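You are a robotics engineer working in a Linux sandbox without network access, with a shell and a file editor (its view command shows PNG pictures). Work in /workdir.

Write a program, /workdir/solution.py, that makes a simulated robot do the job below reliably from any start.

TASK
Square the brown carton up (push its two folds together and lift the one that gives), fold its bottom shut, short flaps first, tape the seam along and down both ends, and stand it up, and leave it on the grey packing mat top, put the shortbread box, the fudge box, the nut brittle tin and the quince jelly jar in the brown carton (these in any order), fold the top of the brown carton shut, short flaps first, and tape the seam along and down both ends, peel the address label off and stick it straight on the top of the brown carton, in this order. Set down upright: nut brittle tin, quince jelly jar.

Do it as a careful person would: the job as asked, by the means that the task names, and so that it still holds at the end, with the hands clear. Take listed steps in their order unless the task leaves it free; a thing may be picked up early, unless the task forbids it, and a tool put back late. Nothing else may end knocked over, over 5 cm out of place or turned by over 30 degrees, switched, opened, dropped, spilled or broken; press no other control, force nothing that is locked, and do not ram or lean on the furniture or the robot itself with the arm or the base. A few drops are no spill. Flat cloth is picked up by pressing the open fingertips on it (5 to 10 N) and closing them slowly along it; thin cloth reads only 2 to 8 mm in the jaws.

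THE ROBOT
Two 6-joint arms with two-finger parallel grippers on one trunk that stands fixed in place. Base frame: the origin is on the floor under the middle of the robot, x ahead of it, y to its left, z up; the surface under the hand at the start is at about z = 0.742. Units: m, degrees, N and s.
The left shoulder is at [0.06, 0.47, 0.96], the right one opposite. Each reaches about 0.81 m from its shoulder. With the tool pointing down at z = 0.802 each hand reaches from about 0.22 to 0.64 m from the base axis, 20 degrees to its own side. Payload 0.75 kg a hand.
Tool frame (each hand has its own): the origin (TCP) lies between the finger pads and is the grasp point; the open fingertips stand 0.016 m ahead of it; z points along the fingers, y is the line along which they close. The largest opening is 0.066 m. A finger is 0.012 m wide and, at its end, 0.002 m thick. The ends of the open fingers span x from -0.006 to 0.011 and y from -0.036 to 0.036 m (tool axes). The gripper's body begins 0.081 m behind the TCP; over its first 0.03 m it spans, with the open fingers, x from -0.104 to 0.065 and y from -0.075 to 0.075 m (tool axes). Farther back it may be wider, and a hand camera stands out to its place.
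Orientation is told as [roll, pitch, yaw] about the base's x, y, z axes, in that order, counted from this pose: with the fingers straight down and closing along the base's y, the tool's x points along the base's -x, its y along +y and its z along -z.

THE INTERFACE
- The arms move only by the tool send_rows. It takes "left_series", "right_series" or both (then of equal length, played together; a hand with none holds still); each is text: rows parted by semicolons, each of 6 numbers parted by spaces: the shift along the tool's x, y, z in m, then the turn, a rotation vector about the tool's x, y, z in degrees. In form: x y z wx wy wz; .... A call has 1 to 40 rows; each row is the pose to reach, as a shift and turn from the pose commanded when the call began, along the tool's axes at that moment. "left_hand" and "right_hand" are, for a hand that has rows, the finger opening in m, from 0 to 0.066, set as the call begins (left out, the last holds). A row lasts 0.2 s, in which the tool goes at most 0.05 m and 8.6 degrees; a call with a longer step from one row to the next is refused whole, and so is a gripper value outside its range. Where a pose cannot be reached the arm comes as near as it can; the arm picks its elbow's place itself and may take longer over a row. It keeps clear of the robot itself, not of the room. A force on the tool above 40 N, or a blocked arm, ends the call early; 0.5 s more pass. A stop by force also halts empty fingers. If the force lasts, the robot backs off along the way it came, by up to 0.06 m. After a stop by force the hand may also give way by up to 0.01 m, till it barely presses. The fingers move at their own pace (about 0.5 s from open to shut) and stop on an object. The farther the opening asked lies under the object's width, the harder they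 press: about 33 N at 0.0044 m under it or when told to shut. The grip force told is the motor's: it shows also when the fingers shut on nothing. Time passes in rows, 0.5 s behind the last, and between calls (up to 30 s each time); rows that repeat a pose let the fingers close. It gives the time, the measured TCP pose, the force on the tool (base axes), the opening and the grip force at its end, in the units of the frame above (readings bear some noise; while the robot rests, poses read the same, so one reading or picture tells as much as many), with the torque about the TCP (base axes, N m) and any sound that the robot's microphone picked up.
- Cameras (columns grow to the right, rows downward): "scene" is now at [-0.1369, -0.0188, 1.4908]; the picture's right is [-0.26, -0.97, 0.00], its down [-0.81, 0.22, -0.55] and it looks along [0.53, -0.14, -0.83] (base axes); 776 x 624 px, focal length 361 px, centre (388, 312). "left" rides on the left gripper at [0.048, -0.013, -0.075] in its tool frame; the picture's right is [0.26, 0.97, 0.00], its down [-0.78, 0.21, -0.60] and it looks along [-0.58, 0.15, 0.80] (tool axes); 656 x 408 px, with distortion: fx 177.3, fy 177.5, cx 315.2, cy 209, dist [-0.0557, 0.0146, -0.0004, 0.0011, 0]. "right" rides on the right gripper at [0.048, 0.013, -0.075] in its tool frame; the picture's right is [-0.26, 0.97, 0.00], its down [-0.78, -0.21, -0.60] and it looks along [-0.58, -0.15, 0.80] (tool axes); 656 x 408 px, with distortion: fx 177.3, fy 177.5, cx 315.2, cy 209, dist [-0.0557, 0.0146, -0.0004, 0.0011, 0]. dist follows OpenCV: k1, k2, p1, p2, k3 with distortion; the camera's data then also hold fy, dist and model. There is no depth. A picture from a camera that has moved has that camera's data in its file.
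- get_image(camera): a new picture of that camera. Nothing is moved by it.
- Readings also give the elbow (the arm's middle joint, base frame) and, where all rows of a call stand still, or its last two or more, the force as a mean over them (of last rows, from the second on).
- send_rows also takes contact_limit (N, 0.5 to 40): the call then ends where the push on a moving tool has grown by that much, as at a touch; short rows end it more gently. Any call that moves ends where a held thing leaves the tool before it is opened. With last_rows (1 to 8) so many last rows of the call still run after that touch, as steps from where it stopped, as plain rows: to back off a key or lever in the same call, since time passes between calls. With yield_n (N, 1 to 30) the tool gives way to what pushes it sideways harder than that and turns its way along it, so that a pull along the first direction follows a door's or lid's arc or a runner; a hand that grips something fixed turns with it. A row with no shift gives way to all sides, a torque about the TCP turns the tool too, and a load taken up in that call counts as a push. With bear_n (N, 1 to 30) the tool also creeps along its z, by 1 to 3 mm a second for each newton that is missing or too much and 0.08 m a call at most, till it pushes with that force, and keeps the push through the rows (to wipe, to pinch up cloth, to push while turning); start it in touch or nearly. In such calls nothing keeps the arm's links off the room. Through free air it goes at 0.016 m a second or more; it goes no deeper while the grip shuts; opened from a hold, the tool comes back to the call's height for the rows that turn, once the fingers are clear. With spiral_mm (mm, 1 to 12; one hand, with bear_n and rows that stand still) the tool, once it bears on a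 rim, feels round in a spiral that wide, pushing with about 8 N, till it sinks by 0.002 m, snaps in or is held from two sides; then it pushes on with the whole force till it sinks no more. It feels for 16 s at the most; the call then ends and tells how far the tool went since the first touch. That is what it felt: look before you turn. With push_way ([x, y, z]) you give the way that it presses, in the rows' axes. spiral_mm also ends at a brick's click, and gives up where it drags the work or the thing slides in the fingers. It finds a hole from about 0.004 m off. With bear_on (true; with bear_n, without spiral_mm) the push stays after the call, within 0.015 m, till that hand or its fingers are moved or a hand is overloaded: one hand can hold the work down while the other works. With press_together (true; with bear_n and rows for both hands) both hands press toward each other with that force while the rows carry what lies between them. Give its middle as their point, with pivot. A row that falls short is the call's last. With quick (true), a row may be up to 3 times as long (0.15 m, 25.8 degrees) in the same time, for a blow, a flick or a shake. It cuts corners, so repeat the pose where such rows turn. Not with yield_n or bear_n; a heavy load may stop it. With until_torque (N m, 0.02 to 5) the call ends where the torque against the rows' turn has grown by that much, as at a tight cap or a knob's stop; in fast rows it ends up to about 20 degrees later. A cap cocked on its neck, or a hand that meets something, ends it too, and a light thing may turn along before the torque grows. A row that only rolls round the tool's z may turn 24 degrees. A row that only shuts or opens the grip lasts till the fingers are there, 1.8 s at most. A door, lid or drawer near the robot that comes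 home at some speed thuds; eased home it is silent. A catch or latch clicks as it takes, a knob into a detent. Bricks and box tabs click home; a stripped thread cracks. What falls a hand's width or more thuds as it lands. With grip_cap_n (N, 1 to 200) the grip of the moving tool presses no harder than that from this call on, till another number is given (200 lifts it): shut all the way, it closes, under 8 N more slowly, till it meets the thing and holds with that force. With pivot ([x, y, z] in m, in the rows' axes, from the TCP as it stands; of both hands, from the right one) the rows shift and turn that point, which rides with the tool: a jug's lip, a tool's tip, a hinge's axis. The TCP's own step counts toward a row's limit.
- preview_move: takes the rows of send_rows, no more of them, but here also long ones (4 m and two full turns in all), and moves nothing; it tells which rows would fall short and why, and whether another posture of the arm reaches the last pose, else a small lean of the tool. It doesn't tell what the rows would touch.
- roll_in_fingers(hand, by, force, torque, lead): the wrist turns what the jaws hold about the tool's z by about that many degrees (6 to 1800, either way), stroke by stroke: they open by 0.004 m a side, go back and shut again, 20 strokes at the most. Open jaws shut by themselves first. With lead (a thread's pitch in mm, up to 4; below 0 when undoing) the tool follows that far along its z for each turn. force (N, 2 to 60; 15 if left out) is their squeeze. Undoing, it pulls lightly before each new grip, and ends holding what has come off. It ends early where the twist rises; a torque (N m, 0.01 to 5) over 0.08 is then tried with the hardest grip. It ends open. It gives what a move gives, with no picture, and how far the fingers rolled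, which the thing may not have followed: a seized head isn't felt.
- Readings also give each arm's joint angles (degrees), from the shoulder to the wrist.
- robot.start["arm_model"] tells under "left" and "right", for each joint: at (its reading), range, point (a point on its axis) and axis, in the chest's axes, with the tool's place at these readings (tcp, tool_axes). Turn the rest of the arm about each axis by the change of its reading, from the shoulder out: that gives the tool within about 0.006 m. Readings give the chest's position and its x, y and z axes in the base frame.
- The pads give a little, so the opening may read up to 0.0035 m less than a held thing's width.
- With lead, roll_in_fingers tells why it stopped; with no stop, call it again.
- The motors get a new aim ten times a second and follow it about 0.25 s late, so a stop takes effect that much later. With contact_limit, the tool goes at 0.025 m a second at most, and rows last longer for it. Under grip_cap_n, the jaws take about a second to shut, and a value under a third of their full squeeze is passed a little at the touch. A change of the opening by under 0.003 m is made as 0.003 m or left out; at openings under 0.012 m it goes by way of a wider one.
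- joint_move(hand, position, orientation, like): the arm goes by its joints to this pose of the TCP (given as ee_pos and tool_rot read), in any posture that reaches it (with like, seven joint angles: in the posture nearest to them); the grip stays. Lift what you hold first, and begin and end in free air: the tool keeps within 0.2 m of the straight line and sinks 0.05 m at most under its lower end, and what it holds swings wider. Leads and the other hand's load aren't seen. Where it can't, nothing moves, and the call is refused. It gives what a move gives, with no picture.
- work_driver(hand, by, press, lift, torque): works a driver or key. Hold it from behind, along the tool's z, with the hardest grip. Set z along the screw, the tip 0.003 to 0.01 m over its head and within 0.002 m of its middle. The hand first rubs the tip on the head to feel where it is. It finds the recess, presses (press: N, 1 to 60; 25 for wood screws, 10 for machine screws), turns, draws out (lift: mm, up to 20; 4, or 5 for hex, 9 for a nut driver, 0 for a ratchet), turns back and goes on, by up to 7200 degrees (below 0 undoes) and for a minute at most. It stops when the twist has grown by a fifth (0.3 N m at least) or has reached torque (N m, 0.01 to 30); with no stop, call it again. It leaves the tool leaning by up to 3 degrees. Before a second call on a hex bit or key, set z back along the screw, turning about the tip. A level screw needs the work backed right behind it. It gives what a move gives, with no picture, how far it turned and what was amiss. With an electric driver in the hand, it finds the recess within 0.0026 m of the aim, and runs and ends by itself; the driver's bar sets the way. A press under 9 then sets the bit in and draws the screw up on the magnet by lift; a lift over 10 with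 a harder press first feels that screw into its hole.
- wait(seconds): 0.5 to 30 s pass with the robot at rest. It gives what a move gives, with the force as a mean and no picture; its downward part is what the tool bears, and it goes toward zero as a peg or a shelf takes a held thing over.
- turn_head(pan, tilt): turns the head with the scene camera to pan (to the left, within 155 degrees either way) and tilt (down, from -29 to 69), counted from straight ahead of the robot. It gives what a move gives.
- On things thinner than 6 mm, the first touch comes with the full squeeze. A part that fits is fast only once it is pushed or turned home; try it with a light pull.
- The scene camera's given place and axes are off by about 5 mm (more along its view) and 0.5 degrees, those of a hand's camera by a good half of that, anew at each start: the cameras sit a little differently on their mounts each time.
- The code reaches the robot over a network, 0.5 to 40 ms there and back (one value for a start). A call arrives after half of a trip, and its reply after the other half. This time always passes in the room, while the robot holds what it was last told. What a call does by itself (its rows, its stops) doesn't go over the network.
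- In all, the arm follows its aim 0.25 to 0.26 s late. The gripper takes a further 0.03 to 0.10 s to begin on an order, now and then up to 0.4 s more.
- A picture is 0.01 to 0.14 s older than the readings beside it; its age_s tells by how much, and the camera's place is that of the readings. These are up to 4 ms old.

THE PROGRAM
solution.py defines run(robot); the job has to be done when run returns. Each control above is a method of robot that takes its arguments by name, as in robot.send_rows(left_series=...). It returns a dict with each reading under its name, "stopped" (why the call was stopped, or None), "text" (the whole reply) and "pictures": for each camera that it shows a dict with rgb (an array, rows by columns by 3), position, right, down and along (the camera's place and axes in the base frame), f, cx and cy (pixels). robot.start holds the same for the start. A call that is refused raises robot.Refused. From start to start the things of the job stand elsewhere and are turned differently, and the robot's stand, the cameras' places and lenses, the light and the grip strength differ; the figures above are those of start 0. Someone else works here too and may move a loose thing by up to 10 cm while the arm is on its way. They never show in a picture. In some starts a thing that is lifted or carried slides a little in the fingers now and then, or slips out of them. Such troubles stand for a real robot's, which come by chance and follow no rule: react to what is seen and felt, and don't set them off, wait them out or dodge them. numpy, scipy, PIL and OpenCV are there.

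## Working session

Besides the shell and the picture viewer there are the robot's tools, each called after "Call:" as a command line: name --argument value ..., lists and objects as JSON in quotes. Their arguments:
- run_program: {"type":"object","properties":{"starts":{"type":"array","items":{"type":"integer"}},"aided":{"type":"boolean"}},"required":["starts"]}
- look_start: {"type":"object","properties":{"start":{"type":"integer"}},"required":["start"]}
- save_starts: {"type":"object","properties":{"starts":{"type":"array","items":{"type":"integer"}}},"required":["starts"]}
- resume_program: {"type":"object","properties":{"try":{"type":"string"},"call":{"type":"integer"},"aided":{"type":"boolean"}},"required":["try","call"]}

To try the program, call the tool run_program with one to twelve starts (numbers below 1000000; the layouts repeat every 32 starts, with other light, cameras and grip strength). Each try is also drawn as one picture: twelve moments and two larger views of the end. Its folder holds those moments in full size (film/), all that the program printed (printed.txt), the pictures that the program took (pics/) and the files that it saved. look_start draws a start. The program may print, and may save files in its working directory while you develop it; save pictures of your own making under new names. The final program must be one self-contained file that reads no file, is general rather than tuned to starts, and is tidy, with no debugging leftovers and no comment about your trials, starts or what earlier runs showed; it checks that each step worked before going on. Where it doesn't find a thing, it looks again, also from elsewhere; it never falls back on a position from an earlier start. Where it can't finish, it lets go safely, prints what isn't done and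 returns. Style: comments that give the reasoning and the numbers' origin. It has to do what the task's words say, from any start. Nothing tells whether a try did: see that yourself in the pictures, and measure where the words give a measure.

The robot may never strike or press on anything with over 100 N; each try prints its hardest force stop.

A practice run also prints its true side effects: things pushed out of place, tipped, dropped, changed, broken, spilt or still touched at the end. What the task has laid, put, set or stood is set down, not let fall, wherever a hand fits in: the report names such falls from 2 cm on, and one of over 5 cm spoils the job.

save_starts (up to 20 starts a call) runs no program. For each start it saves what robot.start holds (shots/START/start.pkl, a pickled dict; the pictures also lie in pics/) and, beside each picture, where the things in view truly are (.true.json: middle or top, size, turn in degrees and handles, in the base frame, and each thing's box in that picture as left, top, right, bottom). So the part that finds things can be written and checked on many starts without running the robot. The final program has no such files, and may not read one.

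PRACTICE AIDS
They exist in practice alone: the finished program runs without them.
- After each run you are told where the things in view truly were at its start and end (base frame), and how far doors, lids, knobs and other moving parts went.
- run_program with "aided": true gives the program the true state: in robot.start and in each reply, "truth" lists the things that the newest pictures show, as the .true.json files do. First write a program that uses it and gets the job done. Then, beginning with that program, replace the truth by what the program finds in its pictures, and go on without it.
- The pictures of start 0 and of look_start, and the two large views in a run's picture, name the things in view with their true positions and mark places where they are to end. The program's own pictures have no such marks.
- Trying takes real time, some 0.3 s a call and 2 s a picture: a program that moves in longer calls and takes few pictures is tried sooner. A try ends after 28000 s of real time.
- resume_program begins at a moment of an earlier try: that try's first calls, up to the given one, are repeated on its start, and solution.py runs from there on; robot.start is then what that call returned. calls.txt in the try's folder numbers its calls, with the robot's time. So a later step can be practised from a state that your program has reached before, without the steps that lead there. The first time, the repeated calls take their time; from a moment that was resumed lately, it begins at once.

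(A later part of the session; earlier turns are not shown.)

```bash
cd /workdir && ls && wc -l dev/*.py && cat mk fk lg
```

```text
__pycache__
dev
fk
lg
mk
old
pics
runs
shots
solution.py
start0
tmp
   559 dev/base.py
   112 dev/carton.py
   150 dev/dbg.py
    43 dev/dbgrun.py
    41 dev/fake.py
   120 dev/find.py
   175 dev/main.py
   211 dev/pack.py
   286 dev/see.py
   757 dev/steps.py
   210 dev/thing.py
  2664 total
#!/bin/bash
# ./mk [last stage] [extra dev files]: dev build
cd /workdir/dev; u=${1:-99}; shift; (cat base.py carton.py see.py find.py thing.py dbg.py steps.py pack.py main.py; echo "UNTIL = $u"; cat dbgrun.py; for x in "$@"; do cat $x.py; done) > ../solution.py; python3 -m py_compile ../solution.py
#!/bin/bash
cd /workdir; (if [ $# = 0 ]; then seq 0 31; else echo "$@" | tr ' ' '\n'; fi) | xargs -P 2 -I{} sh -c 'OMP_NUM_THREADS=1 python3 dev/fake.py {} > tmp/fake/{}.txt 2>&1'
for n in ${@:-$(seq 0 31)}; do echo "$n: $(grep -v 'FAST JOINT' tmp/fake/$n.txt | uniq | tr '\n' ' ' | cut -c1-420) | mv $(grep -c '^move' tmp/fake/$n/log.txt) carry $(grep -c carry_the tmp/fake/$n/log.txt) drag $(grep -c drag_the tmp/fake/$n/log.txt) low: $(grep -E '^. .* room (-[0-9]+|0|1|2) ' tmp/fake/$n/log.txt | awk '{printf "%s:%s ", $2, $4}') $(grep slow tmp/fake/$n/log.txt | tr '\n' ' ')"; done
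#!/bin/bash
# print the logs of the newest run (all its starts)
cd /workdir; n=$(ls runs | tail -1 | cut -d_ -f1); for r in runs/${n}_*; do echo "== $r"; tail -${1:-60} $r/log.txt | sed -E 's/([^0-9])0\./\1./g; s/\[ +/[/g; s/ +\]/]/g; s/ +/ /g' | cut -c1-${2:-190}; done
```

```bash
cd /workdir && cat dev/base.py
```

```text
import math
import re
from collections import namedtuple
from copy import copy
from itertools import product

import cv2
import numpy as np
from scipy.optimize import least_squares, minimize
from scipy.spatial.distance import cdist
from scipy.spatial.transform import Rotation


# ---------------------------------------------------------------- geometry

def vec(*v):
    return np.array(v, float)


EX, EY, EZ = np.eye(3)
DOWN = np.diag([-1.0, 1.0, -1.0])  # the tool's axes at roll = pitch = yaw = 0


def unit(v):
    return np.asarray(v, float) / np.linalg.norm(v)


def cos(deg):
    return math.cos(math.radians(deg))


def sin(deg):
    return math.sin(math.radians(deg))


def wrap(deg, period=360.0):
    return (deg + period / 2) % period - period / 2


def rx(deg):
    c, s = cos(deg), sin(deg)
    return np.array([[1, 0, 0], [0, c, -s], [0, s, c]])


def ry(deg):
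    c, s = cos(deg), sin(deg)
    return np.array([[c, 0, s], [0, 1, 0], [-s, 0, c]])


def rz(deg):
    c, s = cos(deg), sin(deg)
    return np.array([[c, -s, 0], [s, c, 0], [0, 0, 1]])


def turn(rotvec):
    return Rotation.from_rotvec(rotvec, degrees=True).as_matrix()


def turn_between(Ra, Rb):
    """Rotation vector (degrees, in Ra's axes) that takes Ra to Rb."""
    return Rotation.from_matrix(Ra.T @ Rb).as_rotvec(degrees=True)


def from_rpy(rpy):
    return rz(rpy[2]) @ ry(rpy[1]) @ rx(rpy[0]) @ DOWN


def to_rpy(R):
    return Rotation.from_matrix(R @ DOWN).as_euler("xyz", degrees=True)


def heading(v):
    return math.degrees(math.atan2(v[1], v[0]))


def aim(azimuth, tilt, roll=0.0):
    """Tool axes with the fingers leaning `tilt` out of the vertical toward `azimuth`.

    At roll 0 the jaws close level and the tall camera bracket (tool -x) is on the upper side.
    """
    return rz(azimuth) @ ry(-tilt) @ DOWN @ rz(roll)


def flat(azimuth):
    return vec(cos(azimuth), sin(azimuth), 0)


def tool(pointing, closing, bracket):
    """Tool axes from the fingers' direction, the jaws' line and the side for the tall bracket."""
    z = unit(pointing)
    x = unit(np.cross(closing, z))
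    x = -x if x @ bracket > 0 else x
    return np.column_stack([x, np.cross(z, x), z])


def fingertip(y=0.0):
    """The end of a finger that stands `y` beside the tool's middle, in tool axes."""
    return vec(0.002, y, 0.016)


def edgewise(azimuth, tilt, side):
    """As aim(), with one finger under the other and the bracket to the left (side 1) or right."""
    return aim(azimuth, tilt, -90 * side)


def lower_tip(R, opening):
    return fingertip(-np.sign(R[2, 1]) * (opening / 2 + 0.002))


def put(point, R, part):
    """TCP pose that puts `part` (a point in tool axes) at `point`."""
    return np.asarray(point, float) - R @ part, R


def relative(frame, pose):
    return frame[1].T @ (pose[0] - frame[0]), frame[1].T @ pose[1]


def placed(frame, pose):
    return frame[0] + frame[1] @ pose[0], frame[1] @ pose[1]


def nudged(pose, by):
    """A pose shifted (m) and turned (degrees) along its own axes by six numbers."""
    return placed(pose, (by[:3], turn(by[3:])))


# ---------------------------------------------------------------- arm model
# Link lengths and joint ranges are those of robot.start["arm_model"].

HANDS = ("left", "right")
SHOULDER = {"left": vec(0.06, 0.47, 0.96), "right": vec(0.06, -0.47, 0.96)}
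SENSE = {"left": vec(-1, 1, 1, -1, 1, -1), "right": np.ones(6)}
UPPER_ARM, FOREARM, WRIST_TO_TCP = math.hypot(0.3, 0.06), 0.3, 0.2
ELBOW_KINK = math.degrees(math.atan2(0.06, 0.3))
JOINT_LOW, JOINT_HIGH = vec(-165, -100, 20, -165, -100, -165), vec(165, 70, 170, 165, 122, 165)


def links(hand, q):
    """Elbow, wrist and TCP positions and the tool's axes at the joint angles q."""
    q = q * SENSE[hand]
    elbow = SHOULDER[hand] + (rz(q[0]) @ ry(q[1] + ELBOW_KINK))[:, 2] * UPPER_ARM
    R = rz(q[0]) @ ry(q[1] + q[2])
    wrist = elbow + R[:, 2] * FOREARM
    R = R @ rz(q[3]) @ ry(q[4]) @ rz(q[5])
    return elbow, wrist, wrist + R[:, 2] * WRIST_TO_TCP, R


def solve_joints(hand, p, R, near=None):
    """Joint angles for a TCP pose, in the posture nearest to `near`; out of reach, the arm is stretched toward it."""
    d = p - R[:, 2] * WRIST_TO_TCP - SHOULDER[hand]
    c = min(1.0, (d @ d - UPPER_ARM ** 2 - FOREARM ** 2) / (2 * UPPER_ARM * FOREARM))
    bend = math.acos(c)
    lean = math.atan2(math.hypot(d[0], d[1]), d[2])
    lean -= math.atan2(FOREARM * math.sin(bend), UPPER_ARM + FOREARM * c)
    arm = [heading(d), math.degrees(lean) - ELBOW_KINK, math.degrees(bend) + ELBOW_KINK]
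    W = (rz(arm[0]) @ ry(arm[1] + arm[2])).T @ R
    pitch = math.degrees(math.acos(min(1.0, max(-1.0, W[2, 2]))))
    both = [vec(*arm, heading(s * W[:, 2]), s * pitch, heading([-s * W[2, 0], s * W[2, 1]])) * SENSE[hand]
            for s in (1, -1)]
    if near is None:
        return both[0]
    return min((near + wrap(q - near) for q in both), key=lambda q: np.abs(q - near).sum())


def joint_margin(q):
    return min((q - JOINT_LOW).min(), (JOINT_HIGH - q).min())


def overreach(hand, p, R):
    """How far (m) a pose lies beyond the stretched arm."""
    return np.linalg.norm(p - R[:, 2] * WRIST_TO_TCP - SHOULDER[hand]) - UPPER_ARM - FOREARM


def joint_lag(hand, q, way):
    """How far (degrees) each joint rests from its command after it has moved `way` (-1 to 1).

    A soft joint sags with the weight that it bears and trails by its friction, which grows
    with that weight too. The factors are a least-squares fit to free moves of these arms.
    """
    elbow, wrist, _, R = links(hand, q)
    a = q * SENSE[hand]
    lift_axis = rz(a[0])[:, 1]
    pitch_axis = (rz(a[0]) @ ry(a[1] + a[2]) @ rz(a[3]))[:, 1]
    gripper = wrist + R[:, 2] * 0.1
    shoulder = np.cross(EZ, gripper + 0.6 * wrist + 1.2 * elbow - 2.8 * SHOULDER[hand]) @ lift_axis
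    moment = np.cross(EZ, gripper - wrist)
    roll, pitch = moment @ unit(wrist - elbow) * SENSE[hand][3], moment @ pitch_axis
    sag = vec(0, 0.16 + 0.9 * shoulder, 0.53, 5.5 * roll, 2.9 * pitch - 0.07, 0.05)
    friction = vec(0.1, 0.22 + 0.62 * abs(shoulder), 0.5, 0.12 + 2.2 * abs(roll), 0.24, 0.16)
    return sag - friction * way


STIFFNESS = vec(86, 530, 454, 21, 74, 21)  # N m a radian, from how far the joints give under a push


def joint_give(hand, q, force, point):
    """How far (degrees) the joints' command must lead for `point` to push with `force`."""
    elbow, wrist, _, R = links(hand, q)
    a = q * SENSE[hand]
    forearm = rz(a[0]) @ ry(a[1] + a[2])
    axes = np.array([EZ, forearm[:, 1], forearm[:, 1], forearm[:, 2], (forearm @ rz(a[3]))[:, 1], R[:, 2]])
    levers = point - np.array([SHOULDER[hand], SHOULDER[hand], elbow, wrist, wrist, wrist])
    return np.degrees((np.cross(levers, force) * axes).sum(axis=1) / STIFFNESS) * SENSE[hand]


# ---------------------------------------------------------------- choosing routes

TABLE, MAT = 0.740, 0.741
PLATE_EDGE, PLATE_TOP = 0.18, 0.83  # the robot's own base plate
# Outline of the gripper in tool axes: its rail, the hand camera, the tall bracket, the fingers' roots.
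GRIPPER = np.array(
    [(x, y, z) for z in (-0.081, -0.111) for x in (-0.018, 0.018) for y in np.linspace(-0.075, 0.075, 7)]
    + [(x, y, z) for y in (-0.025, 0.025) for x, z in
       ((0.065, -0.075), (0.065, -0.1), (0.04, -0.075), (-0.045, -0.115), (-0.075, -0.112), (-0.104, -0.102), (-0.112, -0.13))])


def outline(p, R):
    return p + GRIPPER @ R.T


def outside(*beyond):
    """Distance from a solid, given how far a point lies beyond each of its sides."""
    beyond = np.array(beyond)
    return np.linalg.norm(np.maximum(beyond, 0), axis=0) + np.minimum(beyond.max(axis=0), 0)


# An obstacle is a function that gives the distance of points from it.
def table(points):
    return np.minimum(points[:, 2] - TABLE, outside(points[:, 0] - PLATE_EDGE, points[:, 2] - PLATE_TOP))


def other_hand(*poses):
    cloud = np.vstack([outline(*pose) for pose in poses])
    return lambda points: cdist(points, cloud).min(axis=1) - 0.025


def clearance(poses, obstacles):
    """Room (m) around the gripper and around the wrist's motors, a ball of 0.06."""
    points = np.vstack([outline(*pose) for pose in poses])
    wrists = np.array([p - R[:, 2] * WRIST_TO_TCP for p, R in poses])
    return min(min(solid(points).min(), solid(wrists).min() - 0.06) for solid in (table, *obstacles))


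def finger_room(poses, opening, obstacles):
    """Room (m) around the fingers, wedges that widen by 17 degrees outward and by 13 and 24 to their sides."""
    wedges = np.array([(x, side * (opening / 2 + 0.003 + 0.3 * back), 0.016 - back) for back in np.arange(0, 0.08, 0.015)
                       for x in (-0.006 - 0.23 * back, 0.002, 0.011 + 0.44 * back) for side in (1, -1)])
    points = np.vstack([p + wedges @ R.T for p, R in poses])
    return min((solid(points).min() for solid in obstacles), default=1)


def rate_route(hand, poses, obstacles=(), least=-180.0, untouched=()):
    """How much room a route leaves (degrees in the joints, mm around the gripper), and its first posture.

    The fingers may go near the obstacles, since they work on them, but not near what is to stay `untouched`.
    """
    best = (least, None)
    poses = [pose[:2] for pose in poses]
    if any(overreach(hand, *pose) > 0 for pose in poses):
        return best
    poses = poses[:1] + [pose for a, b in zip(poses, poses[1:]) for pose in between(a, b, steps_between(a, b, 0.05, 12))]
    room = 1000 * min(clearance(poses, obstacles), finger_room(poses, 0.06, untouched))
    q = solve_joints(hand, *poses[0])
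    for first in (q, wrap(q * vec(1, 1, 1, 1, -1, 1) + vec(0, 0, 0, 180, 0, 180))):
        margin, last = room, first
        for pose in poses:
            q = solve_joints(hand, *pose, last)
            # Near its straight posture the wrist would have to whirl round: no more than 35 degrees a step.
            margin = min(margin, joint_margin(q), 35 - np.abs(q - last).max(), abs(q[4]) - 4 if q[4] * last[4] > 0 else -2.5)
            if margin <= best[0]:
                break
            last = q
        else:
            best = (margin, first)
    return best


Plan = namedtuple("Plan", "route posture option room")


def choose(hand, route, options, obstacles=(), enough=10, least=-3, untouched=()):
    """The plan for the first option whose route leaves enough room, else for the roomiest."""
    best = (-180.0, None, None)
    for option in options:
        margin, q = rate_route(hand, route(*option), obstacles, best[0], untouched)
        if margin > best[0]:
            best = (margin, option, q)
        if margin >= enough:
            break
    note("choose", hand, route.__name__, best, route, obstacles)
    if best[0] < least:
        raise NoWay("the %s hand has no way to %s" % (hand, route.__name__.replace("_", " ")))
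    return Plan(route(*best[1]), best[2], best[1], best[0])


# ---------------------------------------------------------------- moving

NO_PUSH = np.zeros((2, 3))


def pushing(pose, force, part=fingertip()):
    """A pose at which `part` of the tool pushes with `force` (N, base axes)."""
    return pose[0], pose[1], np.array([pose[1].T @ force, part])


class Stuck(Exception):
    """A step did not work."""


class NoWay(Stuck):
    """There is no route for a step, so nothing has moved."""


class Arm:
    """What is wanted of one arm (goal) and what the robot was last told (command)."""

    def __init__(self, hand):
        self.hand = hand
        self.goal = self.command = self.q = None
        self.push = NO_PUSH
        self.way = np.zeros(6)    # the way in which each joint last moved
        self.trim = np.zeros(3)   # what the lag model misses at this place
        self.error = np.zeros(9)  # true minus read: six joint angles and the shoulder's place

    def truly(self, pose, q):
        """The true pose of something on the hand, from its read pose and the read joints."""
        p, R = placed(links(self.hand, q + self.error[:6])[2:], relative(links(self.hand, q)[2:], pose))
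        return p + self.error[6:], R

    def joints_for(self, p, R, near):
        return solve_joints(self.hand, p - self.error[6:], R, near) - self.error[:6]

    def row(self, p, R, push=NO_PUSH):
        """Take the next goal; return the command that brings the soft arm there.

        With `push` (a force and a point, in tool axes) it also leans on what it touches there.
        """
        q = self.joints_for(p + self.trim, R, self.q)
        if joint_margin(q) < -12 or overreach(self.hand, p, R) > 0.02:
            raise Stuck("the %s hand cannot reach %s %s" % (self.hand, np.round(p, 3), q.round()))
        q = q.clip(np.minimum(JOINT_LOW, self.q), np.maximum(JOINT_HIGH, self.q))
        self.goal, self.push = (p, R), push
        self.way = np.clip(self.way + (q - self.q) / 0.15, -1, 1)
        self.q = q
        lead = joint_give(self.hand, q, R @ push[0], p + R @ push[1])
        return links(self.hand, q + lead - joint_lag(self.hand, q, self.way))[2:]


class Body:
    """Both arms, and what is known of the table. Poses are (position, axes); None keeps what is there."""

    def __init__(self, robot):
        self.robot = robot
        self.now = robot.start
        self.arm = {hand: Arm(hand) for hand in HANDS}
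        self.holding = False  # whether a thing that leaves the fingers matters just now
        self.mount = {camera: np.zeros(6) for camera in ("scene", *HANDS)}  # each camera's error of place and aim
        self.mat = None  # the mat's x, y and turn
        self.carton = None
        self.expected = None  # the carton as the step in hand will leave it
        self.things = {}  # what else stands on the table, by name
        self.packed = {}  # the goods in the carton, and the slot of each
        self.gun_home = None
        self.take_over(HANDS)

    def around(self, *but):
        """All obstacles except the carton and the things named. The instruction card stands 0.33 beyond the mat's middle."""
        def card(points):
            return outside(self.mat[0] + 0.31 - points[:, 0], points[:, 2] - 1.0)
        return [card] + [thing for name, thing in self.things.items() if name not in but]

    def choose(self, hand, route, options, also=(), **limits):
        return choose(hand, route, options, [*self.around(), *also], untouched=self.around(), **limits)

    def take_over(self, hands):
        """After a stop the robot holds the measured pose: go on from there."""
        for hand in hands:
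            arm = self.arm[hand]
            arm.q, arm.way, arm.trim = self.joints(hand), np.zeros(6), np.zeros(3)
            arm.command = arm.row(*self.pose(hand))

    def pose(self, hand):
        read = vec(*self.now[hand + "_ee_pos"]), from_rpy(self.now[hand + "_tool_rot"])
        return self.arm[hand].truly(read, self.joints(hand))

    def goal(self, hand):
        return self.arm[hand].goal

    def joints(self, hand):
        return np.delete(self.now[hand + "_joint angles"], 2)

    def where(self, hand, part):
        p, R = self.pose(hand)
        return p + R @ part

    def lag(self, hand):
        """Measured minus wanted position: what the hand touches pushes it this way."""
        return self.pose(hand)[0] - self.goal(hand)[0]

    def opening(self, hand):
        return self.now[hand + "_opening"]

    def send(self, goals, jaws, options, stumbles=3):
        """Play equally long lists of goals; False if a touch that was asked for ended them."""
        rows, source = {hand: [] for hand in goals}, []
        last = {hand: self.arm[hand].command for hand in goals}
        for index, poses in enumerate(zip(*goals.values())):
            new = {hand: self.arm[hand].row(*pose) for hand, pose in zip(goals, poses)}
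            parts = max(steps_between(last[hand], new[hand], 0.048, 8.3) for hand in goals)
            for hand in goals:
                rows[hand] += between(last[hand], new[hand], parts)
            source += [index] * parts
            last = new
        for first in range(0, len(source), 40):
            call = {hand + "_hand": float(width) for hand, width in jaws.items()}
            for hand in goals:
                p0, R0 = self.arm[hand].command
                chunk = rows[hand][first:first + 40]
                call[hand + "_series"] = ";".join(
                    " ".join("%.6f" % v for v in (*(R0.T @ (p - p0)), *turn_between(R0, R))) for p, R in chunk)
                self.arm[hand].command = chunk[-1]
            self.now = self.robot.send_rows(**call, **options)
            # A row that falls a little short, or a thing that only brushed both fingers, is no reason to give up.
            stumble = re.search(r"out of reach.*?row (\d+)", self.now["text"])
            if not self.holding and "left the tool" in (self.now["stopped"] or ""):
                stumble = re.search(r"row (\d+)", self.now["stopped"])
            if stumble or self.now["stopped"]:
                self.take_over(goals)
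                if not stumble:
                    if "contact_limit" in options and "left the tool" not in self.now["stopped"]:
                        return False
                    raise Stuck(self.now["stopped"])
                if not stumbles:
                    raise Stuck("a move keeps falling short")
                reached = source[min(first + int(stumble[1]), len(source) - 1)]
                return self.send({hand: goals[hand][reached:] for hand in goals}, jaws, options, stumbles - 1)
        return True

    def move_both(self, waypoints, jaws=None, step=0.035, swing=6.5, **options):
        """Straight lines through waypoints ({hand: pose}), the hands in step with each other."""
        jaws = jaws or {}
        at = {hand: self.goal(hand) for hand in HANDS if hand in jaws or any(hand in w for w in waypoints)}
        goals = {hand: [] for hand in at}
        for waypoint in waypoints:
            to = {}
            for hand, (p0, R0) in at.items():
                p, R = waypoint.get(hand, (None, None))[:2]
                to[hand] = (p0 if p is None else np.asarray(p, float), R0 if R is None else R)
            pushes = {hand: (waypoint[hand][2:] or (NO_PUSH,))[0] if hand in waypoint else self.arm[hand].push for hand in at}
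            parts = max(max(steps_between(at[hand], to[hand], step, swing),
                            math.ceil(np.linalg.norm(pushes[hand][0] - self.arm[hand].push[0]) / 2)) for hand in at)
            for hand in at:
                ramp = np.linspace(self.arm[hand].push, pushes[hand], parts + 1)[1:]
                goals[hand] += [(*pose, push) for pose, push in zip(between(at[hand], to[hand], parts), ramp)]
                self.arm[hand].push = pushes[hand]
            at = to
        return self.send(goals, jaws, options)

    def move(self, hand, *poses, jaws=None, **options):
        return self.move_both([{hand: pose} for pose in poses], None if jaws is None else {hand: jaws}, **options)

    def shift(self, hand, by, **options):
        return self.move(hand, (self.goal(hand)[0] + by, None), **options)

    def grip(self, hand, width, **options):
        return self.move(hand, (None, None), (None, None), jaws=width, **options)

    def settle(self, *hands, within=0.0015):
        """In free air: trim away the last millimetres between reading and goal."""
        for _ in range(3):
            off = [hand for hand in hands if np.linalg.norm(self.lag(hand)) > within]
            if not off:
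                return
            for hand in off:
                self.arm[hand].trim = np.clip(self.arm[hand].trim - 0.8 * self.lag(hand), -0.015, 0.015)
            self.move_both([{hand: (None, None) for hand in off}])

    def jump(self, hand, p, R, like=None):
        """Go by the joints. This also makes the robot's command exactly known again."""
        arm = self.arm[hand]
        q = arm.joints_for(p, R, arm.q if like is None else like)
        if joint_margin(q) < -12 or overreach(hand, p, R) > 0.02:
            raise Stuck("the %s hand cannot reach %s %s" % (hand, np.round(p, 3), q.round()))
        solids = [*self.around(), self.carton] if self.carton else []

        def room(*postures):
            poses = [links(hand, at)[2:] for a, b in zip(postures, postures[1:]) for at in np.linspace(a, b, 10)]
            return min(clearance(poses, solids), *[solid(np.array([pose[0] for pose in poses])).min() - 0.03 for solid in (table, *solids)])

        # Where the direct way sweeps close to something, or is refused, go by way of a posture with the wrist raised.
        ways = [[q]] + [[(arm.q + q) / 2 - vec(0, back, back / 3, 0, 0, 0), q] for back in (10, 25, 40)]
        enough = min(0.03, room(arm.q, arm.q) - 0.005, room(q, q) - 0.005)
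        for way in sorted(ways, key=lambda way: -min(enough, room(arm.q, *way))):
            note('jump', hand, len(way), enough, room(arm.q, *way))
            if all(self.by_joints(hand, posture) for posture in way):
                return
        raise Stuck("the %s arm finds no way to %s" % (hand, np.round(p, 3)))

    def begin(self, hand, plan):
        self.jump(hand, *plan.route[0][:2], like=plan.posture)

    def by_joints(self, hand, q):
        p, R = links(hand, q)[2:]
        try:
            self.now = self.robot.joint_move(hand=hand, position=p.tolist(), orientation=to_rpy(R).tolist(),
                                             like=np.insert(q, 2, 0.0).tolist())
        except self.robot.Refused as e:
            note("refused", hand, self.arm[hand].q.round(), q.round(), str(e)[:300])
            return False
        arm = self.arm[hand]
        arm.goal, arm.command = arm.truly((p, R), q), (p, R)
        arm.q, arm.way, arm.trim, arm.push = q, np.zeros(6), np.zeros(3), NO_PUSH
        if self.now["stopped"]:
            self.take_over([hand])
            if self.holding or "left the tool" not in self.now["stopped"]:
                raise Stuck(self.now["stopped"])
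        return not self.now["stopped"]

    def force(self, hand):
        return vec(*self.now[hand + "_wrist_force"])

    def press(self, hand, way, most, give=0.009):
        """Creep along `way` until the hand stays `give` behind or bears 18 N; False if nothing is met.

        Friction alone leaves a hand up to 5 mm behind and shows as up to 12 N, so less proves nothing.
        """
        for _ in range(math.ceil(most / 0.004)):
            self.shift(hand, 0.004 * way)
            if -self.lag(hand) @ way > give or -self.force(hand) @ way > 18:
                return True
        return False

    def glide(self, hand, by, step=0.005):
        """Move level in short steps, trimming the height after each: good to about a millimetre."""
        parts = math.ceil(np.linalg.norm(by) / step)
        for part in range(parts):
            self.shift(hand, by / parts)
            note('glide', np.round(self.lag(hand) * 1000, 1))
            if part:
                self.arm[hand].trim = self.arm[hand].trim - 0.6 * self.lag(hand)[2] * EZ

    def wait(self, seconds):
        self.now = self.robot.wait(seconds=seconds)

    def picture(self, camera):
        return self.robot.get_image(camera=camera)["pictures"][camera]


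def steps_between(a, b, step, swing):
    return max(1, math.ceil(max(np.linalg.norm(b[0] - a[0]) / step,
                                np.linalg.norm(turn_between(a[1], b[1])) / swing)))


def between(a, b, parts):
    w = turn_between(a[1], b[1])
    return [(a[0] + (b[0] - a[0]) * t, a[1] @ turn(w * t)) for t in np.arange(1, parts + 1) / parts]
```

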